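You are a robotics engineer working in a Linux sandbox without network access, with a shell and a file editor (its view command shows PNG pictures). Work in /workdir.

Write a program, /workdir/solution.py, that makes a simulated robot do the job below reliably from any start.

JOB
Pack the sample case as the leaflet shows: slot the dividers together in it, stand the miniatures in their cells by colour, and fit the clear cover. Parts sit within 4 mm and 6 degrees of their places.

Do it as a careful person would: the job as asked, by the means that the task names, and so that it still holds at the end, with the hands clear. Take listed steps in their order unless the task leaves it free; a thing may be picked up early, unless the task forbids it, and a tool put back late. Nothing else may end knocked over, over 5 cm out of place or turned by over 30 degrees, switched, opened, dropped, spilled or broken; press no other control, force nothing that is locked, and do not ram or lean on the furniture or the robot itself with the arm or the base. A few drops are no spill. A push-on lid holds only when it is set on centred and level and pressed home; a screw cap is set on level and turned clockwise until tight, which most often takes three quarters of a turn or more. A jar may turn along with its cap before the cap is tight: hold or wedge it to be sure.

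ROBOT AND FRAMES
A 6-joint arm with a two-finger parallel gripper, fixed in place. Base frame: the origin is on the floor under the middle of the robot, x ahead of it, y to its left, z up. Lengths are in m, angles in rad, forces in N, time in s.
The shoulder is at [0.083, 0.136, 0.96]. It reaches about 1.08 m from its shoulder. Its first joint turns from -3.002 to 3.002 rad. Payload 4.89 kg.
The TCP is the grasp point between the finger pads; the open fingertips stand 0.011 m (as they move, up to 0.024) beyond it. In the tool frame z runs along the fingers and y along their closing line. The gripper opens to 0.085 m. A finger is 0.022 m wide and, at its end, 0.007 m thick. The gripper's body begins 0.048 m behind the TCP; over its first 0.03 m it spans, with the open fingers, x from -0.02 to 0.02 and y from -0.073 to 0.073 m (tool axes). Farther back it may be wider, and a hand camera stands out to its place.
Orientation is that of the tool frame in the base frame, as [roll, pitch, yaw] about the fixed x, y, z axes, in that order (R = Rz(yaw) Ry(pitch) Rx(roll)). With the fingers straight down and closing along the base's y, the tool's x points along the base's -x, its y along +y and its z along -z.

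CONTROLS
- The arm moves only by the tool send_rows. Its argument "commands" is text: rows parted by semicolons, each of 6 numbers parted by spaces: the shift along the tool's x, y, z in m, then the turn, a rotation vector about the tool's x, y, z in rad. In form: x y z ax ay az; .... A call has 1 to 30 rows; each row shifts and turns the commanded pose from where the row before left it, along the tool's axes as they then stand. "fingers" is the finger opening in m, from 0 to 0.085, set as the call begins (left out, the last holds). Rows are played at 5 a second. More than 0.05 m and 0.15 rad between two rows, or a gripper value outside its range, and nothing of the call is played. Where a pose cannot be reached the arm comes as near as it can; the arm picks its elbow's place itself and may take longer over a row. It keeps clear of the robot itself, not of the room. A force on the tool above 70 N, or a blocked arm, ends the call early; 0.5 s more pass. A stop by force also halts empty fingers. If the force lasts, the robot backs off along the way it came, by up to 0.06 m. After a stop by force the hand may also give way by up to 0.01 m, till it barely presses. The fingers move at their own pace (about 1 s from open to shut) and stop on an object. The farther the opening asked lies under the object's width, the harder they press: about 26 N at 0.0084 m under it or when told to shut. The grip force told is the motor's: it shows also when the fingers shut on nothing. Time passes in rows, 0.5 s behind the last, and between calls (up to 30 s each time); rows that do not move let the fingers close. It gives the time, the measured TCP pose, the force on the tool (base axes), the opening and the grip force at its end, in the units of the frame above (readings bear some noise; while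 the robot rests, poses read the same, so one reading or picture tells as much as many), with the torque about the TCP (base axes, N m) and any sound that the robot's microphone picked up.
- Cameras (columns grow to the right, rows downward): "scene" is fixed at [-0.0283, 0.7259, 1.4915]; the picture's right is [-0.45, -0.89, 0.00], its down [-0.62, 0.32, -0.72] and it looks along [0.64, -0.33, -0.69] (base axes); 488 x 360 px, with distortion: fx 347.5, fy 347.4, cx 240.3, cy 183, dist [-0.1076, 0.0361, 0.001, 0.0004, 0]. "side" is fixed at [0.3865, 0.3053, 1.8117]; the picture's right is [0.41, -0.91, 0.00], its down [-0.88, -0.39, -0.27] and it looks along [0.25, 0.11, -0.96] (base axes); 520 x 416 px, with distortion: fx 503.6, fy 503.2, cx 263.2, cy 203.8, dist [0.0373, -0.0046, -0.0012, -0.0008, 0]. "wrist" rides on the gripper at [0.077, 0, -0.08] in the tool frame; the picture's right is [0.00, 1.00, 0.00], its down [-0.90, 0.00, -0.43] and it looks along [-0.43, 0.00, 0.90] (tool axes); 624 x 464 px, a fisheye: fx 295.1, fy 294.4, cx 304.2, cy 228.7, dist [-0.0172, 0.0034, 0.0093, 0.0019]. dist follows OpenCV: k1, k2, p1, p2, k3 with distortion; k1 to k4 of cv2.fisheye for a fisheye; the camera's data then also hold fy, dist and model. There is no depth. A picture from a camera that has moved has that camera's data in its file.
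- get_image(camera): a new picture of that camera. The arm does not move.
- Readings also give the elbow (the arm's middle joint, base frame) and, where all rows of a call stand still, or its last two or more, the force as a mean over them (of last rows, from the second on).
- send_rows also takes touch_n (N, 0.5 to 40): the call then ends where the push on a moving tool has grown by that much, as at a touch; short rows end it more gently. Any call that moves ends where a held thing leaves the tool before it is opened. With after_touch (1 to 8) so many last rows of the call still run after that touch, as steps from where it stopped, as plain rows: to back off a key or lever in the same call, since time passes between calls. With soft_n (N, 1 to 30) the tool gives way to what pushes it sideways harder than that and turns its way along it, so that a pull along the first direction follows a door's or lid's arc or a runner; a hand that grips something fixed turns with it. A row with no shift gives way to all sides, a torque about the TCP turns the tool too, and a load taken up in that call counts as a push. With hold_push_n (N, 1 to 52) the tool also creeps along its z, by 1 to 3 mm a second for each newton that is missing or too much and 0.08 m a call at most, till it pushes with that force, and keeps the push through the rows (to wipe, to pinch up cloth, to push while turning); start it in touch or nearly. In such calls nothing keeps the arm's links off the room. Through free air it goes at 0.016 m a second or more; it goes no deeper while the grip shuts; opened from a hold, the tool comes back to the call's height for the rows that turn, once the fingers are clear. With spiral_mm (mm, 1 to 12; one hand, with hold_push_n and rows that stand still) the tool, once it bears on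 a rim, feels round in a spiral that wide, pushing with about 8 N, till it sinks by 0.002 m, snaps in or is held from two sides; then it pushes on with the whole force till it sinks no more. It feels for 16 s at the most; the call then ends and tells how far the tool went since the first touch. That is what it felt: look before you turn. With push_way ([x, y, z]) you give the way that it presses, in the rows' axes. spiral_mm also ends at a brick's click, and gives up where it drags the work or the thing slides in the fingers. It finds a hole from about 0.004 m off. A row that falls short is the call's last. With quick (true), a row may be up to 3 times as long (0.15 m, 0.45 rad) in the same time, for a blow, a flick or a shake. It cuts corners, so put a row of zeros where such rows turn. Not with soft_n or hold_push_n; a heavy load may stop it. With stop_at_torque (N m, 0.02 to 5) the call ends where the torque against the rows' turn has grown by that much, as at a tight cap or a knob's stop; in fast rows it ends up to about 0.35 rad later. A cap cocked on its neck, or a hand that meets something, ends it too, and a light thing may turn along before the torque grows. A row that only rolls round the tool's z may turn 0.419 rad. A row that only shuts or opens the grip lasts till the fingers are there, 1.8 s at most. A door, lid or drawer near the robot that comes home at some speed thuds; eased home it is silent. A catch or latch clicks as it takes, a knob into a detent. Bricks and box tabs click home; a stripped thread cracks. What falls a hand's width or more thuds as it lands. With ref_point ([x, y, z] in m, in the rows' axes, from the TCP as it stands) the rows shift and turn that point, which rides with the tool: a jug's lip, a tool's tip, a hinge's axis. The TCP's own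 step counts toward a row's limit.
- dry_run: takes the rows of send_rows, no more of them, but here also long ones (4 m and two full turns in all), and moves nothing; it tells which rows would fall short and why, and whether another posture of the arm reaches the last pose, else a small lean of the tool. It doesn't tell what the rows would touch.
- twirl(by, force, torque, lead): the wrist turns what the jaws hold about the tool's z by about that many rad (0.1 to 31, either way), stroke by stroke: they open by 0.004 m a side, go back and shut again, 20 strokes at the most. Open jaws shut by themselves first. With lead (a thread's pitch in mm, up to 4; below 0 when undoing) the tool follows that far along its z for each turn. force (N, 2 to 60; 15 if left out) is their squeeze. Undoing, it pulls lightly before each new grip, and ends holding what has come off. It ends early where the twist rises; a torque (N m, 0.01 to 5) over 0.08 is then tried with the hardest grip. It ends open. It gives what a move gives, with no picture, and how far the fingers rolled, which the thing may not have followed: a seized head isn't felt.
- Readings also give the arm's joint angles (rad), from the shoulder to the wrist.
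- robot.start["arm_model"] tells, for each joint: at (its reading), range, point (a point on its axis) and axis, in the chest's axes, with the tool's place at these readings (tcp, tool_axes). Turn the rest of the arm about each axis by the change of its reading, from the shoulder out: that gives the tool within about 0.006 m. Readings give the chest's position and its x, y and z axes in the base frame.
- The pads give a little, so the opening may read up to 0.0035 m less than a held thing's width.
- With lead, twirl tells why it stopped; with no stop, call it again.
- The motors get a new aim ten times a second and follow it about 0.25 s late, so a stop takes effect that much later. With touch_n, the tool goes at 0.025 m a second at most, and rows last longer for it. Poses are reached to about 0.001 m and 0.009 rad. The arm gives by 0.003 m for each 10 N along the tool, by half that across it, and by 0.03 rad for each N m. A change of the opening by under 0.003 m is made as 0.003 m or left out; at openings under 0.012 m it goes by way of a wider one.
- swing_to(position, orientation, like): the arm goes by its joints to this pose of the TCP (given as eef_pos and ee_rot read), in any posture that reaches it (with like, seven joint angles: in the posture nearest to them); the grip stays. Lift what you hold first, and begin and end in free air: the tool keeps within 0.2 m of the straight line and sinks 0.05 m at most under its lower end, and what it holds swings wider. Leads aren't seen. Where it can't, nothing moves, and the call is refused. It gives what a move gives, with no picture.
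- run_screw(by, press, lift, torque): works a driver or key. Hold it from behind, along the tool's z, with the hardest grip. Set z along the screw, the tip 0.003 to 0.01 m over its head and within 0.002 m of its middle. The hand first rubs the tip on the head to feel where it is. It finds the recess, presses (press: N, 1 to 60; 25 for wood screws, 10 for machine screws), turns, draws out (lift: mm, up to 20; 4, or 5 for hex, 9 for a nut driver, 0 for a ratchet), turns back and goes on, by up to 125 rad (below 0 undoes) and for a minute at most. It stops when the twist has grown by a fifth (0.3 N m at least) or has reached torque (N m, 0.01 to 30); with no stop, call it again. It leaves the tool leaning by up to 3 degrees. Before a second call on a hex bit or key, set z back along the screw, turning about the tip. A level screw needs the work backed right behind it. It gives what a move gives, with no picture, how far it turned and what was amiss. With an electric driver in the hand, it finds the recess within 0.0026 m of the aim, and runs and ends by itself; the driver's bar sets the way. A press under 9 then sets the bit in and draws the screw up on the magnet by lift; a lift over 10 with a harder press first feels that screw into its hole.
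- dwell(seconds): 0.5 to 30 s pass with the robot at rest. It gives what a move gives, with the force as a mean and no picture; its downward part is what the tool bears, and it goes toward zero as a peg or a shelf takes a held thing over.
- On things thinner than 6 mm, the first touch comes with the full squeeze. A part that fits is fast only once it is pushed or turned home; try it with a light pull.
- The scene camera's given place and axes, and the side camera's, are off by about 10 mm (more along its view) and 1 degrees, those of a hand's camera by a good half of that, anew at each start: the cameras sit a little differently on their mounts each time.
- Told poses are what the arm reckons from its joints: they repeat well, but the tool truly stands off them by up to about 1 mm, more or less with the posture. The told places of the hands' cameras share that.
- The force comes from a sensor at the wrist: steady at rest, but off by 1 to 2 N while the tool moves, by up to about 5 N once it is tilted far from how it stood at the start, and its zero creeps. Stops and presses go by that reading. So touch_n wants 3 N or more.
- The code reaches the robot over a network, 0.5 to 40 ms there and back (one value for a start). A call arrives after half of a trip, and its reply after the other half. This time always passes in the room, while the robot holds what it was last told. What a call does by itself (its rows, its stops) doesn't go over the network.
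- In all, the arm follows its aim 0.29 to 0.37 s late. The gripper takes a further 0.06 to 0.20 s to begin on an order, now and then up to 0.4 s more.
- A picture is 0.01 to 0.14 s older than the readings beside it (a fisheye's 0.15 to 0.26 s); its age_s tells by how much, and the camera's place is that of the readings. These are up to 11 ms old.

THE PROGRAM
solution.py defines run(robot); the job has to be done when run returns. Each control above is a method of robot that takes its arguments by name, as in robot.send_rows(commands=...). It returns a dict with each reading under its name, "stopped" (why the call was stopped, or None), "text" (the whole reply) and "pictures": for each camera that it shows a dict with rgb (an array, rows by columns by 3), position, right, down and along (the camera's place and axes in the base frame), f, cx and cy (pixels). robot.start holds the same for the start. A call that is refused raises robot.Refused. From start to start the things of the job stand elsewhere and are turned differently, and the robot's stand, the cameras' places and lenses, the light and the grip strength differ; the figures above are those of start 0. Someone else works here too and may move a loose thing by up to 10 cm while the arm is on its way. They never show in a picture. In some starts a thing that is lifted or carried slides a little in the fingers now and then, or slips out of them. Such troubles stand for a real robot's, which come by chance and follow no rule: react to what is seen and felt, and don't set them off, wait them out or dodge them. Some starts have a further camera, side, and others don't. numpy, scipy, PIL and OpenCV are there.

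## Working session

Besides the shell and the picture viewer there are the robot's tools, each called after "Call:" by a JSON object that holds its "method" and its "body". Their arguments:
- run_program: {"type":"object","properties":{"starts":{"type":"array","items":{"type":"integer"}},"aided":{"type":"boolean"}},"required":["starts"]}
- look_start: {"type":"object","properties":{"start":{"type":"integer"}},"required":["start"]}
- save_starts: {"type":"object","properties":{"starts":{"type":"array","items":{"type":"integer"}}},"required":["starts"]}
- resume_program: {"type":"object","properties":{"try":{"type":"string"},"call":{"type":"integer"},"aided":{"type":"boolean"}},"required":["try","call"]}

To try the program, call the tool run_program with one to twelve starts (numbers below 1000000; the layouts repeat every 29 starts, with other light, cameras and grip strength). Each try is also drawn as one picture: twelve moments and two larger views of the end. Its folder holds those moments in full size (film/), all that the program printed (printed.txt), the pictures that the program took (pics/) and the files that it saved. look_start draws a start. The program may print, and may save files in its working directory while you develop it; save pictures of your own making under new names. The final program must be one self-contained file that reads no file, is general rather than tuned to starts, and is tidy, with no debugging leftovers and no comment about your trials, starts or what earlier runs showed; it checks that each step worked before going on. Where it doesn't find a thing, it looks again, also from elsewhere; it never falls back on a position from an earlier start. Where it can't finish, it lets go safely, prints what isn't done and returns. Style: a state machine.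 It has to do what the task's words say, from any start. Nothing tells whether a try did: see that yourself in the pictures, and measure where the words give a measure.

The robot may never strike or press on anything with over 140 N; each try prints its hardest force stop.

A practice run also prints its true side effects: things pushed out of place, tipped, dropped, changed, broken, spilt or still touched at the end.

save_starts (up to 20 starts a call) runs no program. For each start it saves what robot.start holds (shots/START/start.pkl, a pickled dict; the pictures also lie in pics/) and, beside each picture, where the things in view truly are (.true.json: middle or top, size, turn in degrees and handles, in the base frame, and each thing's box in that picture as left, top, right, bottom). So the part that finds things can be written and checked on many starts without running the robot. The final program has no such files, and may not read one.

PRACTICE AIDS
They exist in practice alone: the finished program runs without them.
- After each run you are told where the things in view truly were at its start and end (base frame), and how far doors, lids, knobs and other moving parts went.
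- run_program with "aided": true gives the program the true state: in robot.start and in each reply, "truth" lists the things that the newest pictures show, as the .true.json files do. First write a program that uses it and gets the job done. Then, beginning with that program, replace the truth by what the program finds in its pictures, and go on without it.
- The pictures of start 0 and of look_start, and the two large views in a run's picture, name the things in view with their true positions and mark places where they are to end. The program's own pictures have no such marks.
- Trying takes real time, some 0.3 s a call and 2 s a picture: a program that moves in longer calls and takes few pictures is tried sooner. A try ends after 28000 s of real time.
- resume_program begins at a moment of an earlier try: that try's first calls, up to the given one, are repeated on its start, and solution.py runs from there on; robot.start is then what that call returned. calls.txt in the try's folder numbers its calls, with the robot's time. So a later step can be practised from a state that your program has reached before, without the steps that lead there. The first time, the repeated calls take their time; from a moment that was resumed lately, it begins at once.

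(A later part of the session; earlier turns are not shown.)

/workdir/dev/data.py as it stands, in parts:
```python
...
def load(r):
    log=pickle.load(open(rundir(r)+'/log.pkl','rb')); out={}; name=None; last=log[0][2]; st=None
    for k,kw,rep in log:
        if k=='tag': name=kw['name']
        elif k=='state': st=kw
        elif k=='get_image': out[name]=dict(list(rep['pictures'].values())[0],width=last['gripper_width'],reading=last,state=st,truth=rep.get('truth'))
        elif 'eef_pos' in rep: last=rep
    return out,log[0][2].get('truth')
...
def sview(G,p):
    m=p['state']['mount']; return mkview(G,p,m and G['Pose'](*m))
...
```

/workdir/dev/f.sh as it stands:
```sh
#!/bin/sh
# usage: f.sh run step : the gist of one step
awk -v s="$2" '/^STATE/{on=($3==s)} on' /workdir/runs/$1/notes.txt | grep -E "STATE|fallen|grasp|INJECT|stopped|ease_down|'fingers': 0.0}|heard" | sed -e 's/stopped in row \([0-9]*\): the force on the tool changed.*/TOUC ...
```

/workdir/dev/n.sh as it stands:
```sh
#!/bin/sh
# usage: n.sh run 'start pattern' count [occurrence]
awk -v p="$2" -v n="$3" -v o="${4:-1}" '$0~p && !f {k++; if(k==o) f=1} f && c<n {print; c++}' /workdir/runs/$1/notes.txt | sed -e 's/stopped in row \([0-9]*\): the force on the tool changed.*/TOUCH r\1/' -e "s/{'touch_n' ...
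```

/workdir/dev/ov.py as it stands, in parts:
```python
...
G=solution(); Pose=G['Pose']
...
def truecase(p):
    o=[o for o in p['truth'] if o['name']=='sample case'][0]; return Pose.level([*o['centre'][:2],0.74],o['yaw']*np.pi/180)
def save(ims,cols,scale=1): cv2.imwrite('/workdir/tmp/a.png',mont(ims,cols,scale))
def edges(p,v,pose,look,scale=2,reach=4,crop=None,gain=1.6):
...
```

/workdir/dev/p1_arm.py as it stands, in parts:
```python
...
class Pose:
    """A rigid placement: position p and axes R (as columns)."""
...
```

```bash
cd /workdir/dev && sed -n 1,300p p5_job.py
```

```text
# ---------------------------------------------------------------- the job

# The leaflet's steps in their order: what goes in, and where in the case.
STEPS = ([("long", Pose([0, row * CELL, FLOOR])) for row in (-0.5, 0.5)]
         + [("short", Pose.level([column * CELL, 0, FLOOR], math.pi / 2)) for column in (0, -1, 1)]
         + [(colour, Pose([(column - 1.5) * CELL, row * CELL, FLOOR]))
            for column, colour in enumerate(COLOURS) for row in (-1, 0, 1)]
         + [("cover", Pose([0, 0, LEDGE]))])
NAMES = {"long": "long divider", "short": "short divider", "cover": "cover",
         **{colour: colour + " miniature" for colour in COLOURS}}

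CASE_INSIDE = np.array([173, 128.5]) * MM
ON_ITS_SIDE = Pose([49 * MM, 0, 15 * MM], turn([0, -87.4 * DEG, 0]))
TABLE_HEIGHT = 0.74
WORK_RADIUS = 0.6
CARRY_HEIGHT = 0.125
HOVER = 0.055


class GiveUp(Exception):
    pass


class Packer:
    """The state machine: each state is a method that returns the next state."""

    def __init__(self, robot):
        self.robot, self.arm = robot, Arm(robot)
        scene = robot.start["pictures"]["scene"]
        eye, along = np.array(scene["position"]), np.array(scene["along"])
        self.middle = eye + along * (TABLE_HEIGHT - eye[2]) / along[2]
        self.mount = self.case = self.rack = None
        self.overview, self.first_overview = [], []
        self.loose, self.done = [], set()
        self.first_places, self.empty_grips = [], []
        self.step = self.part = self.grasp = self.hold = self.seat = None
        self.squared = False
        self.tries = collections.Counter()

    def work(self):
        state = self.survey
        try:
            while state:
                state = state()
        except (GiveUp, self.robot.Refused) as trouble:
            print("Cannot finish:", trouble)
        self.withdraw()
        missing = [NAMES[kind] for kind in self.to_do()]
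        print("Not in place: " + ", ".join(missing) if missing else "The case is packed and covered.")

    # ------------------------------------------------------------ what is known

    @property
    def table(self):
        return self.middle[2]

    @property
    def place(self):
        return self.case.pose @ STEPS[self.step][1]

    def to_do(self):
        return [kind for step, (kind, _) in enumerate(STEPS) if step not in self.done]

    def packed(self):
        return [Part(STEPS[step][0], self.case.pose @ STEPS[step][1]) for step in self.done]

    def things(self):
        return [part for part in [self.case, self.rack] + self.packed() + self.loose if part]

    def roofs(self):
        return Roofs([part for part in self.things() if part is not self.part], self.table)

    def in_case(self, point, margin=0.0):
        return bool((np.abs(self.case.pose.inverse()(point)[:2]) < CASE_INSIDE / 2 + margin).all())

    def attempt(self, what, most):
        """Counts the goes at something within the present step; returns how many came before."""
        self.tries[self.step, what] += 1
        if self.tries[self.step, what] > most:
            raise GiveUp("too many tries to " + what)
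        return self.tries[self.step, what] - 1

    def holding(self):
        return self.arm.width > 1.5 * MM and -5 * MM < self.arm.width - self.grasp.thickness < 4 * MM

    def resting_places(self):
        """Free places to set the present part down: in the rack, or on the table between where things stood."""
        if self.part.kind in DIVIDERS:
            racked = [part for part in self.loose if part.kind in DIVIDERS and part is not self.part]
            return sorted((self.rack.pose @ slot for slot in SLOTS),
                          key=lambda slot: sum(part.apart(slot.p) < 0.02 for part in racked))[:max(1, 5 - len(racked))]
        spots = np.array([(a + b) / 2 for a, b in itertools.combinations_with_replacement(self.first_places, 2)])
        radii = np.linalg.norm((spots - SHOULDER)[:, :2], axis=1)
        merit = np.minimum(self.roofs().room(spots), 0.15) - 0.2 * np.abs(radii - 0.63)
        merit[radii > span(self.first_places[0] - SHOULDER) + 0.03] -= 1
        places = []
        for _ in range(3):
            spot = spots[merit.argmax()]
            merit[np.linalg.norm(spots - spot, axis=1) < 0.05] -= 0.04
            places.append(Pose.level(spot, bearing(spot - SHOULDER)))
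        return places + [place @ ON_ITS_SIDE for place in places if self.part.kind in COLOURS]

    # ------------------------------------------------------------ moving

    def hanging(self, hand):
        """How far the lowest point of the hand, or of what it holds, lies under the TCP."""
        solids = Part(self.part.kind, hand @ self.hold).solids() if self.hold else []
        return max([0.03] + [hand.p[2] - solid[:, 2].min() for solid in solids])

    def travel(self, goal, rest=2, **options):
        """Up, across and down, well above the things and keeping to the near side of the table."""
        tops = [solid[:, 2].max() + 0.018 for part in self.things() for solid in part.solids()]
        between, angle = blend(self.arm.aim, goal)
        clear = max(tops + [self.table + CARRY_HEIGHT]) + max(self.hanging(between(k / 4)) for k in range(5))
        if span(goal.p - self.arm.aim.p) < 0.015 and angle < 0.3:
            clear = max(goal.p[2], self.arm.aim.p[2])
        ends = [pose.at_height(max(pose.p[2], clear)) for pose in (self.arm.aim, goal)]
        radii = [span(pose.p - SHOULDER) for pose in ends]
        far = ends[int(radii[1] > radii[0])]
        corner = far.shifted(-heading(bearing(far.p - SHOULDER)) * max(0.0, abs(radii[1] - radii[0]) - 0.1))
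        return self.arm.move(ends[0], corner, ends[1], goal, rest=rest, **options)

    def ease_down(self, hand, newtons=5.0):
        """Lowers the hand until it bears on something; returns how far above the given pose that is."""
        if not self.arm.feel(hand.raised(3 * MM), newtons):
            self.arm.feel(hand.raised(-(2.3 + newtons / 3) * MM), newtons, step=1.5 * MM)
        return self.arm.pose.p[2] - hand.p[2]

    def settle(self, seat, shifts, slack):
        """Lets the held part down at each of some shifts (mm) from a seat; returns the pose in which it went down."""
        for along, aside in shifts:
            pose = seat @ Pose([along * MM, aside * MM, 0])
            hand = pose @ self.hold.inverse()
            self.arm.move(hand.at_height(self.arm.aim.p[2]))
            if not self.holding():
                break
            if self.ease_down(hand, 6.0) < slack and self.holding():
                return pose
            self.arm.move(self.arm.aim.raised(2.5 * MM))
        return None

    def put_down(self, places):
        """Lowers the held part onto the first of the places that suits the hand; returns its pose if it got there."""
        roofs, racked = self.roofs(), self.part.kind in DIVIDERS
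        seat, _ = min((best_seat(self.part.kind, place, self.hold, self.grasp.opening, roofs) for place in places),
                      key=lambda option: option[1])
        if not self.travel(seat.raised(0.045) @ self.hold.inverse()):
            return None
        return self.settle(seat, *(([(0, aside) for aside in (0, 1, -1, 2, -2)], 0.012) if racked else ([(0, 0)], 0.025)))

    def let_go(self):
        self.arm.fingers(self.grasp.opening)
        self.hold = None
        self.arm.move(self.arm.aim.raised(HOVER), step=0.028, rest=2)

    def press(self, top, facing, newtons):
        """Presses on a point with shut fingers; returns by how much it stands too high."""
        hand = min((pinch(top, facing + flip, 0.0, 0.0) for flip in (0, math.pi)),
                   key=lambda pose: abs(posture(pose)[2]))
        self.arm.move(hand.at_height(self.arm.aim.p[2] + 0.02), hand.raised(0.03), fingers=0.0)
        high = self.ease_down(hand, newtons)
        self.arm.move(hand.raised(HOVER))
        return high

    def withdraw(self):
        if self.hold and self.holding():
            self.put_down(self.resting_places())
            self.let_go()
        outward = bearing(self.middle - SHOULDER)
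        self.travel(Pose(SHOULDER + 0.45 * heading(outward) + 0.12 * UP, hand_axes(outward)))

    # ------------------------------------------------------------ looking

    def look(self):
        picture = self.robot.get_image(camera="wrist")["pictures"]["wrist"]
        return View(picture, self.arm.pose, self.arm.width, self.mount)

    def look_from(self, point, back, height, facing, lean):
        """A view from `back` short of a point and `height` over the table."""
        eye, axes = Pose(point - back * heading(facing)).at_height(self.table + height).p, hand_axes(facing, lean * DEG)
        self.travel(Pose(eye - axes @ CAMERA_ON_HAND, axes), fingers=0.085)
        return self.look()

    def look_around(self, point, number):
        """Three views of a place from different sides, and other ones for each number."""
        facing = bearing(point - SHOULDER) + (0, 25, -25)[number % 3] * DEG
        return [self.look_from(point, 0.085, 0.29 + 0.02 * (number % 2), facing + side * 80 * DEG, 0)
                for side in (-1, 0, 1)]

    def renew(self, kinds, parts):
        self.loose = [part for part in self.loose if part.kind not in kinds] + [part for part in parts if part]

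    def notice_miniatures(self, views, centre, radius):
        """Brings the list of standing miniatures up to date for what the views show around a place."""
        def loose(part):
            return (all(part.apart(other.pose.p) > 0.02 for other in self.packed() if other.kind in COLOURS)
                    and all(part.apart(other.pose.p) > 0.07 for other in self.loose if other.kind == "cover")
                    and sum(part.apart(point) < 0.015 for point in self.empty_grips) < 2)

        def unseen(part):
            return (all(part.apart(other.pose.p) > 0.03 for other in seen)
                    and (part.apart(centre) > radius - 0.01 or shown(views, part.pose(CAP)).min() < 1))

        seen = []
        for inside in (False, True):
            level = Pose(centre).at_height(self.table + inside * FLOOR).p
            seen += [part for part in find_miniatures(views, level, radius)
                     if self.in_case(part.pose.p, 0.01) == inside and loose(part)]
        self.renew(COLOURS, seen + [part for part in self.loose if part.kind in COLOURS and (part.astray or unseen(part))])

    def notice_fallen(self, views, centre, radius):
        """Brings the list of miniatures that lie or lean up to date for what the views show around a place."""
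        self.loose = [part for part in self.loose if not (part.astray and span(part.pose(CAP_MIDDLE) - centre) < radius)]
        finds = []
        for cap in find_caps(views, Pose(centre).at_height(self.table).p, radius):
            rivals = [part for part in self.loose if part.kind in COLOURS and part.apart(cap) < 0.025
                      and self.in_case(part.pose.p, 0.03)]
            roofs, near = Roofs([part for part in self.things() if part not in rivals], self.table), steepest(views, cap, 4)
            if roofs.over(cap) > 5 * MM and is_new(self.first_overview, cap):
                part, score = find_fallen_miniature(near, cap, roofs)
                if score > max([0.38] + [rate(near, rival, roofs) + 0.15 for rival in rivals]):
                    finds.append((score, part, rivals))
        for _, part, rivals in sorted(finds, key=lambda find: -find[0]):
            self.loose = [other for other in self.loose if other not in rivals]
            foot = Pose(part.pose(CAP_MIDDLE)).at_height(self.table + FLOOR * self.in_case(part.pose.p))
            if all(np.linalg.norm(other.middle - part.middle) > 0.028 for other in self.loose):
                self.loose.append(Part(part.kind, foot) if np.linalg.norm(foot.p - part.pose.p) < 0.017 else part)

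    def notice_case(self, views, carried=()):
        """Brings the case's pose up to date by its outline and what is in it; False if the views don't show it."""
        inside = [STEPS[step] for step in self.done]
        caps = [spot(CAP_FACE) for kind, spot in inside if kind in COLOURS]
        edges = [spot(box(DIVIDERS[kind] / MM - 8, 3, (43.99, 44))) for kind, spot in inside if kind in DIVIDERS]
        full = len(caps) == 12
        looks = [Look(caps, "yellow", 0.03)] if full else LOOKS["case"] + [Look(edges, "pale")] * bool(edges)
        around = list(carried) + [solid for part in self.loose if part.kind in COLOURS for solid in part.solids()]

        def fitted(pose, reaches):
            within = [(pose @ spot)(piece) for kind, spot in inside if kind in COLOURS for piece in (SHOULDERS, CAP)]
            return fit(views, pose, looks, (0.01, 0.01, 0, 0, 0, 0.05), reaches, around + within * (not full))

        def merit(found):
            moved = self.case.apart(found.pose.p) > 2 * MM
            return found.support * (found.spread[:2].max() < MM) - 0.03 * moved + 0.17 * full

        options = [fitted(self.case.pose, reaches) for reaches in ((4, 3, 2), (10, 6, 3, 2))]
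        if max(map(merit, options)) < 0.7:
            for guess in guess_cases(views, self.case.pose.p, 0.15):
                guess = min(turned_alike("case", guess), key=lambda pose: abs(wrap(pose.yaw - self.case.pose.yaw)))
                options.append(fitted(fitted(guess, (14, 8, 4)).pose, (4, 3, 2)))
        best = max(options, key=merit)
        if merit(best) < 0.55:
            return False
        self.case = Part("case", best.pose)
        return True

    # ------------------------------------------------------------ states: finding the things

    def survey(self):
        """Sweeps the camera over the table in a zigzag, each time along another one."""
        number = self.attempt("find everything", 7)
        outward, radius = bearing(self.middle - SHOULDER), span(self.middle - SHOULDER)
        stations = [(0.0, 0.08, -12)] if number == 0 and not self.mount else [
            (0.2 * k + 0.05 * (number % 3), *((0.17, -12) if (k + number) % 2 else (0.03, -6))) for k in range(-3, 4)]
        self.overview = [self.look_from(SHOULDER + radius * heading(outward + swing), back, 0.43, outward + swing, lean)
                         for swing, back, lean in stations]
        return self.take_stock if self.mount else self.calibrate

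    def calibrate(self):
        """Looks at the case from five sides, which tells both its pose and the camera's seat on the hand."""
        for guess in guess_cases(self.overview, self.middle, WORK_RADIUS)[:2]:
            outward = bearing(guess.p - SHOULDER)
            ahead = outward + wrap(guess.yaw - outward, math.pi / 2)
            views = [self.look_from(guess.p, back, height, ahead + swing * DEG, lean)
                     for swing, lean, back, height in ((90, 0, 0.04, 0.235), (0, 0, 0.04, 0.235), (0, 30, 0.16, 0.2),
                                                       (0, -20, -0.04, 0.255), (-90, 0, 0.04, 0.235))]
            found = fit(views, guess, LOOKS["case"], (1, 1, 0.002, 0, 0, 1), (24, 14, 8, 4, 2, 2),
                        mount=camera_on_hand())
            if found.support > 0.7:
                self.mount, self.middle[2] = found.mount, found.pose.p[2]
                self.case = Part("case", min(turned_alike("case", found.pose),
                                             key=lambda pose: pose.R[:, 0] @ heading(outward + math.pi / 2)))
                break
        return self.survey

    def take_stock(self):
        """Finds the case, the cover and the miniatures in the survey's views."""
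        self.first_overview = self.first_overview or self.overview
        if not self.notice_case(steepest(self.overview, self.case.pose.p, 3)):
            return self.survey
        self.renew(("cover",) + COLOURS, [find_cover(self.overview, self.middle, WORK_RADIUS)])
        self.notice_miniatures(self.overview, self.middle, WORK_RADIUS)
        if self.step is None:
            self.first_places = [part.pose.p for part in self.things()]
        else:
            self.notice_fallen(self.overview, self.middle, WORK_RADIUS)
        if self.to_do()[0] in DIVIDERS:
            return self.read_rack if self.rack else self.seek_rack
```

```bash
cd /workdir/dev && sed -n 301,600p p5_job.py; cat devtail.py data.py ov.py ed.py
```

```text
        return self.inspect

    def seek_rack(self):
        """Looks closely at what may be the rack."""
        for guess in guess_racks(self.overview, self.middle, WORK_RADIUS, self.case.pose):
            self.rack = find_rack([self.look_from(guess.p, 0.03, 0.25, bearing(guess.p - SHOULDER), -8)], guess)
            if self.rack:
                return self.read_rack
        return self.survey

    def read_rack(self):
        """Looks along the rack's slots for the dividers that stand in them."""
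        slots = [self.rack.pose @ slot for slot in SLOTS]
        slot = slots[(2, 1, 3, 0, 4)[self.attempt("read the rack", 8) % 5]]
        grasp, _ = best_grasp(Part("short", slot), [self.case.pose.raised(FLOOR)], Roofs([], self.table))
        self.travel(grasp.hand.raised(0.1), fingers=0.085)
        views = [self.look()]
        found = [find_divider(views, slot) for slot in slots]
        if all(found):
            self.rack.pose = self.rack.pose.nudged(np.median([a.to(b.pose) for a, b in zip(slots, found)], axis=0))
        self.renew(DIVIDERS, found)
        return self.choose

    def inspect(self):
        """Looks into the case from above and notes which cells are rightly filled."""
        views = self.look_around(self.case.pose.p, self.attempt("inspect the case", 10))
        if not self.notice_case(views):
            return self.survey
        for part in find_miniatures(views, self.case.pose.raised(FLOOR).p, 0.1):
            for step, (kind, spot) in enumerate(STEPS):
                gap = part.apart(self.case.pose(spot.p))
                if kind == part.kind and gap < 3.2 * MM:
                    self.done.add(step)
                elif kind in COLOURS and gap < 0.02:
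                    self.done.discard(step)
        self.notice_miniatures(views, self.case.pose.p, 0.14)
        self.notice_fallen(views, self.case.pose.p, 0.14)
        return self.choose

    # ------------------------------------------------------------ states: fetching a part

    def choose(self):
        """Takes up the leaflet's next step with the nearest part that suits it, but first sees to what has fallen."""
        self.step = min(set(range(len(STEPS))) - self.done, default=None)
        if self.step is None:
            return None
        fallen = [part for part in self.loose if part.astray]
        suitable = fallen or [part for part in self.loose if part.kind == STEPS[self.step][0]]
        if not suitable:
            return self.survey
        self.part = min(suitable, key=lambda part: part.apart(self.place.p))
        return self.size_up if fallen else self.approach

    def approach(self):
        """Hovers over the part and looks whether it and its neighbours are still where they were seen."""
        number, misses = self.attempt("reach the " + NAMES[self.part.kind], 14), self.tries[self.step, "grip"]
        kind, expected = self.part.kind, self.part.pose
        grasp, _ = best_grasp(self.part, [self.place], self.roofs(), misses)
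        self.travel(grasp.hand.raised(HOVER + 0.012 * (number % 3)), fingers=grasp.opening)
        views = [self.look()]
        if kind not in COLOURS:
            self.loose.remove(self.part)
            self.renew([], [find_cover(views, expected.p, 0.12) if kind == "cover" else find_divider(views, expected)])
        self.notice_miniatures(views, expected.p, 0.14)
        there = [part for part in self.loose if part.kind == kind and part.apart(expected.p) < 0.01]
        if not there:
            return self.choose
        self.part = there[0]
        self.grasp, _ = best_grasp(self.part, [self.place], self.roofs(), misses)
        return self.take

    def size_up(self):
        """Looks at a fallen part from three sides and plans to pick it up, or else a neighbour that is in the way."""
        middle = self.part.middle
        views = self.look_around(middle, self.attempt("pick up what has fallen", 16))
        if self.in_case(middle, 0.05):
            self.notice_case(views)
        self.notice_miniatures(views, middle, 0.15)
        self.notice_fallen(views, middle, 0.15)
        near = sorted((part for part in self.loose if part.kind in COLOURS and part.apart(middle) < 0.14),
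                      key=lambda part: (not part.astray, part.apart(middle)))
        if not near or not near[0].astray:
            return self.choose
        plans = []
        for self.part in near:
            plans.append((*best_grasp(self.part, self.resting_places(), self.roofs(), self.tries[self.step, "grip"]),
                          self.part))
            if plans[-1][1] < 2 * MM:
                break
        self.grasp, lack, self.part = min(plans, key=lambda plan: plan[1])
        if lack > 0.015:
            raise GiveUp("a fallen part is out of reach")
        self.part.astray = True
        return self.take

    def take(self):
        """Comes down around the part, shuts the fingers and lifts it clear."""
        hand = self.grasp.hand
        self.travel(hand.raised(0.04), rest=0, fingers=self.grasp.opening)
        down = not self.arm.feel(hand) or self.arm.pose.p[2] < hand.p[2] + 3 * MM
        if down:
            self.arm.fingers(0.0)
        if not (down and self.holding()):
            if self.arm.width < 1.5 * MM:
                self.empty_grips.append(self.part.pose.p)
            self.let_go()
            self.attempt("grip", 10)
            return self.choose
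        self.loose.remove(self.part)
        slip = (self.arm.pose.inverse() @ hand @ self.grasp.hold).p - self.grasp.hold.p
        self.hold, self.squared = self.grasp.hold.shifted(slip * [1, 0, 1]), False
        self.arm.move(self.arm.aim.raised(0.02), step=0.01)
        return self.set_aside if self.part.astray else self.carry

    def carry(self):
        """Brings the part over its place and looks at the case and at how the part sits in the fingers."""
        self.attempt("bring the " + NAMES[self.part.kind] + " to the case", 30)
        kind, expected = self.part.kind, self.place
        self.seat, _ = best_seat(kind, expected, self.hold, self.grasp.opening, self.roofs())
        height = LIP + (0.018 if self.squared else 0.045) if kind in DIVIDERS else CARRY_HEIGHT
        over = self.seat.at_height(self.table + height) @ self.hold.inverse()
        if kind in DIVIDERS:
            over = over.shifted(6 * MM * heading(bearing(-over.R[:, 0])))
        arrived = self.holding() and self.travel(over)
        if not self.holding():
            return self.recover
        if not arrived:
            return self.carry
        view, carried = self.look(), Part(kind, self.arm.pose @ self.hold)
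        if not self.notice_case([view], carried.hiders()):
            return self.seek_case
        if kind in DIVIDERS and self.squared:
            between_pads = self.grasp.hold.shifted((self.hold.p - self.grasp.hold.p) * [1, 0, 1])
            self.hold = self.arm.pose.inverse() @ find_held_divider(view, Part(kind, self.arm.pose @ between_pads))
        if kind == "cover":
            found = fit([view], carried.pose, LOOKS[kind], (0.005, 0.002, 0.005, 0.02, 0.05, 0.02), (12, 8, 4, 2, 2))
            self.hold = self.arm.pose.inverse() @ found.pose
        if span(self.place.p - expected.p) > 0.01 or carried.apart(self.arm.pose(self.hold.p)) > 4 * MM:
            return self.carry
        self.seat = self.place @ expected.inverse() @ self.seat
        if kind in DIVIDERS and not self.squared:
            return self.square_up
        if self.attempt("put the " + NAMES[kind] + " in", 15) % 5 == 4:
            return self.set_aside
        return self.slot_in if kind in DIVIDERS else self.fit_cover if kind == "cover" else self.stand_in

    def seek_case(self):
        """Looks for the case from higher up, with the part still in the fingers."""
        self.arm.move(self.arm.aim.raised(0.1).shifted(0.04 * heading(bearing(-self.arm.aim.R[:, 0]))), rest=2)
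        found = self.notice_case([self.look()], Part(self.part.kind, self.arm.pose @ self.hold).hiders())
        return self.carry if found and self.attempt("find the case", 12) % 3 < 2 else self.set_aside

    def set_aside(self):
        """Sets the part down on a free place, to be gripped afresh."""
        places = self.resting_places()
        first = self.tries[self.step, "find a free place"] % len(places)
        seat = self.holding() and self.put_down(places[first:] + places[:first])
        if not self.holding():
            return self.recover
        if not seat:
            self.attempt("find a free place", 8)
            return self.set_aside
        self.let_go()
        self.loose.append(Part(self.part.kind, seat, seat.R[2, 2] < 0.9))
        if not self.part.astray:
            return self.survey
        return self.inspect if self.in_case(self.part.middle, 0.03) else self.choose

    def recover(self):
        """After the part has left the fingers, everything is looked for anew."""
        self.hold = None
        return self.survey

    # ------------------------------------------------------------ states: putting it in

    def square_up(self):
        """Sets the divider's lower edge on the case's rim, which levels it and tells how low it hangs."""
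        own = self.case.pose.inverse() @ self.seat
        wall = np.array([0, 66.6] if self.part.kind == "long" else [88.7, 0]) * MM
        hand = min((self.case.pose @ Pose([*(side * wall), LIP], own.R) @ self.hold.inverse() for side in (-1, 1)),
                   key=lambda pose: posture(pose)[0])
        above = hand.raised(0.025 if self.squared else 0.045)
        self.arm.move(self.arm.aim.at_height(above.p[2]), above, step=0.02)
        if not self.holding():
            return self.recover
        high = self.ease_down(hand, 8.0)
        self.arm.move(self.arm.aim.raised(0.02))
        if abs(high) > 2 * MM:
            self.hold = self.hold @ Pose(-max(high, -3 * MM) * UP)
        self.squared = True
        return self.carry

    def slot_in(self):
        """Dips one end of the divider into the case, feels for the wall with it, levels it and lets it down."""
        half, grip = DIVIDERS[self.part.kind] / 2, self.hold.inverse()
        end = 1 if (self.attempt("slot the divider in", 15) + self.step) % 2 else -1

        def tipped(out, lead, trail):
            corner = Pose([end * (half + out * MM), 0, LIP - FLOOR + lead * MM],
                          turn([0, end * (trail - lead) * MM / (2 * half), 0]))
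            return self.seat @ corner @ Pose([-end * half, 0, 0]) @ grip

        def push():
            return (self.arm.force - free) @ self.seat.R * [-end, 1, 1]

        def sinks(*where):
            for _ in range(3):
                stuck = self.arm.feel(tipped(*where), 7.0, 2.5 * MM, rest=3)
                if stuck or push()[2] < 1.6 or abs(push()[1]) < 0.6:
                    return not stuck and push()[2] < 1.6
                self.seat = self.seat @ Pose([0, math.copysign(MM, push()[1]), 0])
            return False

        self.arm.move(tipped(-4.5, 8, 22), rest=3)
        free = self.arm.force
        if not sinks(-4.5, -4, 10):
            return self.square_up
        enough = 1.0 + max(0.0, push()[0])
        wall = next((out for out in range(-2, 6)
                     if self.arm.feel(tipped(out, -4, 10), step=2.5 * MM, rest=3) or push()[0] > enough), None)
        if wall is None or self.arm.feel(tipped(wall + 0.5, -4, -3), 7.0, 1.5 * MM) or not sinks(wall, -5, -5):
            return self.square_up
        shifts = ((-1, 0), (0, 0), (-2, 0), (1, 0), (-1, 1), (-1, -1))
        seat = self.settle(self.seat, [(end * (wall + along), aside) for along, aside in shifts], 0.012)
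        if not seat:
            return self.square_up
        self.case.pose = self.case.pose.shifted(seat.p - self.place.p)
        self.let_go()
        return self.press_divider

    def press_divider(self):
        """Presses across the divider's top edge, which also tells whether it is right down."""
        top = self.place([CELL / 2 if self.part.kind == "long" else 0, 0, DIVIDER_HEIGHT])
        return self.judge(self.press(top, self.place.yaw + math.pi / 2, 8.0))

    def judge(self, high):
        """The state that follows when a part was found to stand this much too high in its place."""
        if abs(high) < 2.5 * MM:
            self.done.add(self.step)
        elif high < 0:
            return self.survey
        else:
            self.loose.append(Part(self.part.kind, self.place.raised(high)))
        return self.choose

    def stand_in(self):
        """Lets the miniature down into its cell."""
        if not self.settle(self.seat, [(0, 0)], 0.02):
            return self.carry
        self.let_go()
        return self.check_miniature

    def check_miniature(self):
        """Looks whether the miniature stands in the middle of its cell."""
        views = [self.look()]
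        self.notice_case(views, [self.place(SHOULDERS), self.place(CAP)])
        there = find_miniatures(views, self.place.p, 0.025)
        if there and there[0].kind == self.part.kind and there[0].apart(self.place.p) < 2.8 * MM:
            self.done.add(self.step)
            return self.choose
        return self.inspect

    def fit_cover(self):
        """Lets the cover down over the case's lip."""
        if not self.settle(self.seat, [(0, 0), (2, 2), (-2, -2), (2, -2), (-2, 2)], 0.006):
            return self.carry
        self.let_go()
        return self.press_cover

    def press_cover(self):
        """Presses the cover home by its knob, which also tells whether it is right down."""
        return self.judge(self.press(self.place(KNOB_TOP * UP), self.place.yaw, 20.0))


def run(robot):
    Packer(robot).work()


# ======== development only
import pickle, time, traceback
INJECT=[]; SALT=0
np.set_printoptions(suppress=True,linewidth=200,precision=2)
_notes=open('notes.txt','a')
def note(*a): print(*a,file=_notes,flush=True)
class Recorder:
    def __init__(s, robot):
        s._r = robot; s.start = robot.start; s.Refused = robot.Refused; s.log = [('start', {}, robot.start)]; s.n = 0; s.state=''; s.pics=0
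    def __getattr__(s, name):
        f = getattr(s._r, name)
        def call(**kw):
            if name=='get_image': s.pics+=1; s.tag('%d'%s.pics); note('  PIC',s.pics)
            r = f(**kw); s.n += 1; s.log.append((name, kw, r))
            if 'eef_pos' in r:
                snd=[l for l in r['text'].split('\n') if any(w in l.lower() for w in ('sound','heard','click','thud'))]
                note('  #%d'%s.n,'t%.0f'%r['clock'],kw.get('commands','').count(';')+1,{k:v for k,v in kw.items() if k!='commands'} or '',np.round(np.array(r['eef_pos'])*1e3,1),'F',np.array(r.get('mean force',r['ft_force'])),'w%.1f'%(r['gripper_width']*1e3),(r['stopped'] or '')[:70],*snd)
            return r
        return call
    def tag(s, name, **kw): s.log.append(('tag', dict(kw, name=name), None))
    def dump(s): pickle.dump(s.log, open('log.pkl', 'wb'))
_fit=fit
def fit(views,pose,looks,*a,**k):
    r=_fit(views,pose,looks,*a,**k); name=[n for n,l in LOOKS.items() if l is looks]; d=pose.to(r.pose)*1e3
    if name!=['red']: note('    fit',name and name[0],'%.2f'%r.support,r.spots,np.round(d,1),'sp',np.round(r.spread[:2]*1e3,2))
    return r
def _wrap(name):
    f=getattr(Packer,name)
    def g(s,*a,**k):
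        r=f(s,*a,**k); note('    %s ->'%name,'%.1f mm'%(r*1e3) if isinstance(r,float) else r); return r
    setattr(Packer,name,g)
for _n in ('ease_down',): _wrap(_n)
_fm=find_miniatures
def find_miniatures(views,centre,radius):
    r=_fm(views,centre,radius); note('    minis',[(p.kind[0],tuple(np.round((p.pose.p-centre)[:2]*1e3,1).tolist())) for p in sorted(r,key=lambda p:p.apart(centre))[:3]],len(r)); return r
_seq=[]
def _state(name):
    f=getattr(Packer,name)
    def g(s):
        note('STATE',name,s.step,s.part and s.part.kind); _seq.append((name,s.step))
        P=lambda p:p and (p.p,p.R)
        s.robot.log.append(('state',dict(name=name,step=s.step,hold=P(s.hold),mount=P(s.mount),case=s.case and P(s.case.pose),seat=P(s.seat),table=s.table,kind=s.part and s.part.kind,done=set(s.done),loose=[(p.kind,P(p.pose),p.astray) for p in s.loose],part=s.part and P(s.part.pose),rack=s.rack and P(s.rack.pose)),None))
        if name=='carry' and s.step in _drops and (s.squared==_drops[s.step][1]): _now.append(_drops.pop(s.step)[0])
        return f(s)
    setattr(Packer,name,g)
_drops={}; _now=[]
_play=Arm.play
def _injected(s,poses,**o):
    if not _now: return _play(s,poses,**o)
    k=max(1,min(len(poses)-3,int(_now.pop()*len(poses)))); note('  INJECT drop at row',k,'of',len(poses))
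    _play(s,poses[:k]); _play(s,poses[k:k+3],fingers=0.05); _play(s,[s.aim],fingers=0.0); return False
Arm.play=_injected
_ff=find_fallen_miniature
def find_fallen_miniature(views,cap,roofs):
    p,sc=_ff(views,cap,roofs); note('    fallen',p.kind,'%.2f'%sc,'cap',np.round(cap*1e3),'mid',np.round(p.pose([0,0,.049])*1e3),'tilt %.0f'%np.degrees(np.arccos(p.pose.R[2,2]))); return p,sc
_bg=best_grasp
def best_grasp(part,places,roofs,misses=0):
    g,l=_bg(part,places,roofs,misses)
    if l>0 or part.astray: note('    grasp lack %.1f'%(l*1e3),'thick %.0f'%(g.thickness*1e3),'tilt %.0f'%np.degrees(np.arccos(-g.hand.R[2,2])),'phi %.0f'%np.degrees(np.arccos(-g.hold.R[2,2])),'slant %.2f'%g.hand.R[2,1])
    return g,l
_src=[n for n,f in vars(Packer).items() if callable(f) and f.__code__.co_argcount==1 and n not in ('work','packed','things','roofs','to_do','resting_places','holding','look','let_go','withdraw') and f.__name__!='g']
for _n in _src: _state(_n)
def run(robot):
    robot=Recorder(robot); t=time.time()
    rng=np.random.default_rng(int(abs(robot.start['pictures']['scene']['position'][0])*1e5)+SALT)
    for steps,n in INJECT:
        for k in rng.permutation(steps)[:n]: _drops[int(k)]=(rng.uniform(0.1,1.0),False)
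    print('drops',{k:round(v[0],2) for k,v in sorted(_drops.items())})
    try: Packer(robot).work()
    except Exception: note(traceback.format_exc()); print(traceback.format_exc()[-600:])
    finally: robot.dump()
    c=collections.Counter(_seq); print('calls',robot.n,'pics',robot.pics,'real %.0f'%(time.time()-t),'repeats',{'%s%s'%k:v for k,v in c.items() if v>1})
import pickle,glob,numpy as np,cv2
from mont import mont
def rundir(r): return r if '/' in r else sorted(glob.glob('/workdir/runs/'+r))[-1]
def load(r):
    log=pickle.load(open(rundir(r)+'/log.pkl','rb')); out={}; name=None; last=log[0][2]; st=None
    for k,kw,rep in log:
        if k=='tag': name=kw['name']
        elif k=='state': st=kw
        elif k=='get_image': out[name]=dict(list(rep['pictures'].values())[0],width=last['gripper_width'],reading=last,state=st,truth=rep.get('truth'))
        elif 'eef_pos' in rep: last=rep
    return out,log[0][2].get('truth')
SET=[2,6,10,15,18,19,24,7]
def bgr(p): return np.ascontiguousarray(p['rgb'][...,::-1])
def mkview(G,p,mount=None):
    r=p['reading']; return G['View'](p,G['Pose'](r['eef_pos'],G['Rotation'].from_euler('xyz',r['ee_rot']).as_matrix()),p['width'],mount)
np.set_printoptions(suppress=True,linewidth=200,precision=2)
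def mount_of(G,s):
    m=pickle.load(open('/workdir/dev/mounts.pkl','rb'))[s]; return G['Pose'](m[0],m[1]),m[2]
def ortho(v,o,a,b,w,h,res,name=None,gain=150,grid=0.01):
    W,H=int(w/res),int(h/res); x,y=np.meshgrid((np.arange(W)-W/2+.5)*res,(np.arange(H)-H/2+.5)*res)
    px=v.pixels(np.array(o)+x[...,None]*a+y[...,None]*b)
    im=v.read(v.rgb,px) if name is None else np.dstack([v.read(v.map(name),px)]*3)
    im=np.clip(im*gain,0,255).astype(np.uint8)[...,::-1].copy()
    for k in range(-30,31):
        u=int(round(W/2+k*grid/res-.5)); t=int(round(H/2+k*grid/res-.5))
        for yy in (0,H//2,H-8): cv2.line(im,(u,yy),(u,yy+(6 if k else 14)),(0,255,255),1)
        for xx in (0,W//2,W-8): cv2.line(im,(xx,t),(xx+(6 if k else 14),t),(0,255,255),1)
    return im

def solution():
    G={}; exec(''.join(open('/workdir/dev/'+f).read() for f in ('p1_arm.py','p2_eye.py','p3_find.py','p3b_fallen.py','p4_plan.py','p5_job.py')),G); return G
def sview(G,p):
    m=p['state']['mount']; return mkview(G,p,m and G['Pose'](*m))
def show(run,keys,cols=2,scale=1.0,crop=None):
    P,_=load(run); ims=[bgr(P[str(k)]) for k in keys]
    if crop: ims=[np.ascontiguousarray(i[crop[1]:crop[3],crop[0]:crop[2]]) for i in ims]
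    cv2.imwrite('/workdir/tmp/a.png',mont(ims,cols,scale,list(keys)))
from data import *
G=solution(); Pose=G['Pose']
def overlay(p,parts,scale=1.5,crop=None,v=None):
    v=v or sview(G,p); im=cv2.resize(bgr(p),None,fx=scale,fy=scale,interpolation=cv2.INTER_CUBIC)
    for pose,pieces in parts:
        _,px,n=G['outline'](v,pose,pieces,spacing=5)
        for q in px: cv2.circle(im,(int((q[0]+.5)*scale),int((q[1]+.5)*scale)),1,(0,255,0),-1)
    if crop: im=np.ascontiguousarray(im[int(crop[1]*scale):int(crop[3]*scale),int(crop[0]*scale):int(crop[2]*scale)])
    return im
def pics(run,state,step=None):
    P,_=load(run); return [dict(p,k=k) for k,p in P.items() if p['state']['name']==state and (step is None or p['state']['step']==step)]
def truecase(p):
    o=[o for o in p['truth'] if o['name']=='sample case'][0]; return Pose.level([*o['centre'][:2],0.74],o['yaw']*np.pi/180)
def save(ims,cols,scale=1): cv2.imwrite('/workdir/tmp/a.png',mont(ims,cols,scale))
def edges(p,v,pose,look,scale=2,reach=4,crop=None,gain=1.6):
    im=cv2.resize(np.clip((bgr(p)/255.)**0.7*255*1.0,0,255).astype(np.uint8),None,fx=scale,fy=scale,interpolation=cv2.INTER_CUBIC)
    _,px,n=G['outline'](v,pose,look.pieces,spacing=4)
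    off,found=G['find_edges'](v,look.contrast,px,n,reach,look.least)
    for q,m,o,f in zip(px,n,off,found):
        c=(0,0,255) if not f else (0,255,0) if abs(o)<1 else (0,255,255); a=q+(o*m if f else 0)
        cv2.circle(im,(int((a[0]+.5)*scale),int((a[1]+.5)*scale)),1,c,-1)
    if crop is None:
        lo=np.maximum(px.min(0)-15,0).astype(int); hi=(px.max(0)+15).astype(int); crop=(*lo,*hi)
    return np.ascontiguousarray(im[int(crop[1]*scale):int(crop[3]*scale),int(crop[0]*scale):int(crop[2]*scale)])
def sub(f,*pairs):
    s=open('/workdir/dev/'+f).read()
    for a,b in zip(pairs[::2],pairs[1::2]):
        assert s.count(a)==1,(s.count(a),a[:80]); s=s.replace(a,b)
    open('/workdir/dev/'+f,'w').write(s)
def between(f,a,b,new):
    s=open('/workdir/dev/'+f).read(); i=s.index(a); j=s.index(b,i+1) if b else len(s)
    open('/workdir/dev/'+f,'w').write(s[:i]+new+s[j:])
```

```bash
cd /workdir/dev && ./f.sh 014_start29 4 | head -80; echo; ./n.sh 014_start32 'STATE survey' 90 2 | grep -v "^ #"
```

```text
@approach @take  #176 t309 1 {'fingers': 0.0} [919.5 283.5 780.9] F [-0.64 -0.2 -0.06] w2.7 
@carry  #178 t312 18 [890. 274.6 899.1] F [-0.2 -0.3 -0.6] w0.0 stopped in row 4: the held thing left the tool; the c
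@recover @survey @take_stock @read_rack @choose @approach @take  #199 t356 1 {'fingers': 0.0} [914.9 286.7 781.2] F [ 1.17 1.34 -0.56] w3.3 
@carry @square_up  #205 t368 6 t8.0 [685.1 290.4 828.6] F [-0.8 0. -0.1] w2.7 TOUCH r6
 ease_down -> -0.6 mm
@carry @carry @slot_in @square_up  #223 t394 6 t8.0 [679.7 288.8 828.6] F [-0.1 0.5 1.4] w2.7 TOUCH r6
 ease_down -> -0.6 mm
@carry @slot_in  #236 t413 8 t6.0 [664. 330.7 809.6] F [ 0.6 -0.3 -0.8] w2.7 TOUCH r5
 ease_down -> 26.4 mm
 #239 t416 6 t6.0 [661.9 329.9 804.7] F [-0.1 -0.7 -3.8] w2.7 TOUCH r4
 ease_down -> 21.5 mm
 #242 t418 5 t6.0 [664.3 330.4 804.9] F [-0.3 -0.2 -3.6] w2.7 TOUCH r3
 ease_down -> 21.7 mm
 #245 t421 5 t6.0 [661.7 329.8 804.8] F [-0.1 -1.6 -2.3] w2.7 TOUCH r3
 ease_down -> 21.6 mm
 #248 t424 5 t6.0 [663.1 329.4 804.3] F [-0.3 0.2 -2.8] w2.7 TOUCH r3
 ease_down -> 21.1 mm
 #251 t427 5 t6.0 [663.1 330.5 804.7] F [-0.4 -0.4 -2.8] w2.7 TOUCH r3
 ease_down -> 21.5 mm
@square_up  #255 t433 6 t8.0 [679. 289.1 828.1] F [-0.6 -0.4 -0.3] w2.7 TOUCH r6
 ease_down -> -1.1 mm
@carry @seek_case @carry @seek_case @carry @seek_case @set_aside  #272 t459 5 t6.0 [913.9 289.9 781.5] F [-1.2 0.3 0.7] w2.7 TOUCH r5
 ease_down -> 0.3 mm
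@survey @take_stock @survey @take_stock @survey @take_stock @survey @take_stock @survey @take_stock @read_rack @choose @approach @take  #351 t597 1 {'fingers': 0.0} [918.5 286.1 780.6] F [-1.04 -0.25 -1.29] w2.7 
@carry @square_up  #356 t608 9 t8.0 [681.9 290. 834.4] F [-0.8 0.2 -0.2] w2.7 TOUCH r9
 ease_down -> 5.8 mm
@carry @slot_in @square_up  #372 t632 6 t8.0 [685.1 291.7 833.9] F [-0.7 0. -0.5] w2.7 TOUCH r6
 ease_down -> -0.5 mm
@carry @carry @carry @carry @slot_in  #391 t657 8 t6.0 [667.6 331.5 812.9] F [-1.3 -0.1 -1.9] w2.7 TOUCH r6
 ease_down -> 24.5 mm
 #394 t660 5 t6.0 [665. 330.8 810.3] F [ 0.3 0.1 -3.3] w2.7 TOUCH r3
 ease_down -> 21.9 mm
 #397 t662 5 t6.0 [667.2 331.5 810.7] F [-1. 0.2 -2. ] w2.7 TOUCH r3
 ease_down -> 22.3 mm
 #400 t665 5 t6.0 [665.5 330.6 810.9] F [-0.5 0.3 -2.1] w2.7 TOUCH r3
 ease_down -> 22.5 mm
 #403 t668 5 t6.0 [666.5 330. 810.8] F [-0.6 -0.1 -1.6] w2.7 TOUCH r3
 ease_down -> 22.4 mm
 #406 t671 5 t6.0 [666.5 331.8 810.4] F [-0.8 -0.1 -2.6] w2.7 TOUCH r3
 ease_down -> 22.0 mm
@square_up  #410 t677 6 t8.0 [681.5 289.6 833.9] F [-0.9 0.3 -0.5] w2.7 TOUCH r6
 ease_down -> -0.5 mm
@carry @set_aside  #417 t690 5 t6.0 [919.8 283. 786.1] F [-0.9 0.3 0. ] w2.7 TOUCH r5
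 ease_down -> -0.3 mm
@survey @take_stock @read_rack @choose @approach @take  #440 t733 1 {'fingers': 0.0} [919.6 283.2 781.2] F [-2.37 -1.36 -1.18] w3.3 
@carry @square_up  #446 t744 6 t8.0 [679.6 286.8 829.4] F [-1.2 -0.3 -1.2] w2.7 TOUCH r6
 ease_down -> 0.2 mm
@carry @slot_in  #461 t766 5 t6.0 [665.9 329.5 783.3] F [-0.8 -0.2 -1.1] w2.7 TOUCH r5
 ease_down -> 0.1 mm
@press_divider  #464 t772 13 {'fingers': 0.0} [666.5 330.2 846.2] F [-0.9 -0.4 -1.6] w0.0 
 #466 t776 6 t8.0 [666.9 330.2 815.9] F [-0.9 -0.6 -0.3] w0.0 TOUCH r6
 ease_down -> -0.2 mm
@choose 
STATE survey None None
 PIC 7
 PIC 8
 PIC 9
 PIC 10
 PIC 11
 PIC 12
 PIC 13
STATE take_stock None None
 fit [] 0.48 346 [-1. -0.6 0. 0. 0. 1.1] sp [0.23 0.18]
 fit [] 0.57 346 [-1. 2.3 0. 0. 0. -0.4] sp [0.24 0.19]
 fit [] 0.58 345 [-0.8 2.1 0. 0. 0. 44.1] sp [0.24 0.18]
 fit [] 0.56 346 [-0.3 0.1 0. 0. 0. 2.2] sp [0.24 0.19]
 fit [] 0.24 342 [ 2.8 0.7 0. 0. 0. -40.6] sp [1.69 0.24]
 fit [] 0.25 338 [-1.1 0.1 0. 0. 0. -0.6] sp [1.88 0.27]
 fit [] 0.25 298 [ 1.3 -2.5 0. 0. 0. -67. ] sp [1.26 0.37]
 fit [] 0.25 298 [ 0.1 -0.1 0. 0. 0. -2.6] sp [1.25 0.36]
STATE survey None None
 PIC 14
 PIC 15
 PIC 16
 PIC 17
 PIC 18
 PIC 19
 PIC 20
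STATE take_stock None None
 fit [] 0.49 359 [-1.1 0.1 0. 0. 0. -2.4] sp [0.3 0.23]
 fit [] 0.51 359 [-1.2 0.1 0. 0. 0. -2.7] sp [0.3 0.23]
 fit [] 0.51 359 [-1.3 0.2 0. 0. 0. 42.2] sp [0.27 0.21]
 fit [] 0.50 359 [ 0.2 -0.2 0. 0. 0. 2.1] sp [0.3 0.23]
 fit [] 0.20 342 [ 0.8 -1. 0. 0. 0. -40.6] sp [2.82 0.36]
 fit [] 0.20 328 [-0. -0.5 0. 0. 0. 3.1] sp [10. 0.38]
 fit [] 0.24 317 [ -6.9 -2. 0. 0. 0. -41. ] sp [1.24 0.29]
 fit [] 0.24 317 [ 0. -0.1 0. 0. 0. -2.4] sp [1.19 0.3 ]
STATE survey None None
 PIC 21
 PIC 22
 PIC 23
 PIC 24
 PIC 25
 PIC 26
 PIC 27
STATE take_stock None None
 fit [] 0.57 357 [-1.8 1.5 0. 0. 0. 1.3] sp [0.23 0.32]
 fit [] 0.55 357 [-1.8 2.5 0. 0. 0. 1. ] sp [0.23 0.23]
 fit [] 0.57 355 [-1.6 1.8 0. 0. 0. 45.7] sp [0.25 0.24]
 fit [] 0.55 357 [-0.3 0.6 0. 0. 0. 2. ] sp [0.23 0.22]
 fit [] 0.24 345 [ 4.7 0.3 0. 0. 0. -35.5] sp [2.06 0.35]
 fit [] 0.25 344 [ 0. 0.5 0. 0. 0. -4. ] sp [10. 0.3]
 fit [] 0.24 307 [ 2.6 -1.6 0. 0. 0. -44.6] sp [1.26 0.37]
 fit [] 0.25 306 [ 0.2 0.1 0. 0. 0. -1.6] sp [1.54 0.42]
STATE survey None None
 PIC 28
 PIC 29
 PIC 30
 PIC 31
 PIC 32
 PIC 33
 PIC 34
STATE take_stock None None
 fit [] 0.54 350 [-1.3 0.1 0. 0. 0. -1.1] sp [0.24 0.18]
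 fit [] 0.55 350 [-1.3 0.1 0. 0. 0. -1.1] sp [0.24 0.18]
```

```bash
cd /workdir/dev && ./n.sh 014_start27 'STATE survey' 70 1 | grep -v "^ #"; ./n.sh 014_start31 'STATE take_stock' 50 1 | grep -v "^ #"
```

```text
STATE survey None None
 PIC 1
STATE calibrate None None
 PIC 2
 PIC 3
 PIC 4
 PIC 5
 PIC 6
 fit case 0.48 964 [1.9 2.9 0.8 0. 0. 8.9] sp [0.46 0.36]
 PIC 7
 PIC 8
 PIC 9
 PIC 10
 PIC 11
 fit case 0.34 782 [ -2.3 -14.7 -1.6 0. 0. -95.3] sp [0.79 0.14]
STATE survey None None
 PIC 12
 PIC 13
 PIC 14
 PIC 15
 PIC 16
 PIC 17
 PIC 18
STATE calibrate None None
 PIC 19
 PIC 20
 PIC 21
 PIC 22
 PIC 23
 fit case 0.99 918 [5. 1.3 0.1 0. 0. 6.1] sp [0.06 0.06]
STATE survey None None
 PIC 24
 PIC 25
 PIC 26
 PIC 27
 PIC 28
 PIC 29
 PIC 30
STATE take_stock None None
 fit [] 0.87 316 [-0.3 -0.5 0. 0. 0. -0.4] sp [0.27 0.16]
STATE take_stock None None
 fit [] 0.51 334 [-0.7 -0.9 0. 0. 0. -0.9] sp [0.21 0.27]
 fit [] 0.51 334 [-0.7 -0.9 0. 0. 0. -0.7] sp [0.21 0.27]
 fit [] 0.44 334 [0.8 2.9 0. 0. 0. 5.7] sp [0.24 0.24]
 fit [] 0.51 334 [-0.2 -0.1 0. 0. 0. -3.6] sp [0.21 0.27]
 fit [] 0.24 325 [ 6.2 1.2 0. 0. 0. -6.1] sp [1.14 0.33]
 fit [] 0.22 326 [-0.3 -0.1 0. 0. 0. 3.6] sp [1.29 0.36]
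 fit [] 0.22 331 [ 2.6 1.1 0. 0. 0. 21.1] sp [2.25 0.35]
 fit [] 0.23 331 [-1.8 0.2 0. 0. 0. 0.6] sp [1.38 0.33]
STATE survey None None
 PIC 14
 PIC 15
 PIC 16
 PIC 17
 PIC 18
 PIC 19
 PIC 20
STATE take_stock None None
 fit [] 0.57 347 [ 1.5 -1.1 0. 0. 0. 4.4] sp [0.27 0.26]
 fit [] 0.56 344 [ 1.6 1.9 0. 0. 0. -0.2] sp [0.25 0.2 ]
 fit [] 0.56 346 [ 1.1 0.9 0. 0. 0. -5.8] sp [0.26 0.31]
 fit [] 0.54 344 [0.5 1. 0. 0. 0. 8.9] sp [0.25 0.19]
 fit [] 0.20 317 [-13.8 0.8 0. 0. 0. 16.1] sp [0.8 0.36]
 fit [] 0.23 318 [ 0.3 -0.6 0. 0. 0. -9. ] sp [0.91 0.31]
 fit [] 0.22 346 [ 5.7 2.7 0. 0. 0. -13.8] sp [1.8 0.43]
 fit [] 0.19 346 [ 0.7 1.1 0. 0. 0. 15.7] sp [1.89 0.32]
 fit cover 0.62 866 [ 0.2 -2.2 0. 0. 0. -10.2] sp [0.19 0.14]
 minis [('g', (-90.4, 135.4)), ('r', (-143.3, 78.5)), ('g', (-186.3, 16.9))] 12
 minis [('g', (-89.1, 134.4)), ('r', (-142.0, 80.7)), ('g', (-188.0, 16.6))] 12
STATE seek_rack None None
 PIC 21
STATE read_rack None None
 PIC 22
 fit long 0.90 93 [ 0.4 0.9 0. 0. 0. -5.1] sp [0.39 0.12]
 fit long 0.98 96 [-0.8 -0.8 0. 0. 0. -8.9] sp [0.43 0.1 ]
 fit short 1.00 85 [-0.2 0.4 0. 0. 0. 3.8] sp [0.45 0.1 ]
 fit short 1.00 84 [-0. 0.3 0. 0. 0. 12.7] sp [0.73 0.09]
 fit short 0.46 84 [0. 0.2 0. 0. 0. 9.7] sp [1. 0.2]
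STATE choose None None
STATE approach 0 long
```

```bash
cd /workdir/dev && cat > t28.py <<'EOF'
from ov import *
ims=[]
for run,keys in (('014_start32',range(7,14)),('014_start31',range(7,14))):
    P,_=load(run); ps=[P[str(k)] for k in keys]; vs=[sview(G,p) for p in ps]; c=truecase(ps[3]) if any(o['name']=='sample case' for o in ps[3]['truth']) else Pose(*ps[0]['state']['case'])
    c=Pose(*ps[0]['state']['case']); print(c.p,ps[0]['state']['table'])
    for v in G['steepest'](vs,c.p,3):
        p=ps[vs.index(v)]; ims.append(cv2.resize(edges(p,v,c,G['LOOKS']['case'][0],scale=3),(520,420)))
save(ims,3)
EOF
python3 t28.py; ./n.sh 014_start32 'STATE calibrate' 16 | grep fit; ./n.sh 014_start31 'STATE calibrate' 16 | grep fit
```

```text
[0.67 0.37 0.74] 0.7398484697039936
[0.61 0.4  0.74] 0.7395471158627678
 fit case 0.98 1004 [-4.5 1.9 -0.2 0. 0. 46.8] sp [0.06 0.06]
 fit case 0.99 954 [-4.7 -3. -0.5 0. 0. 3. ] sp [0.07 0.06]
```

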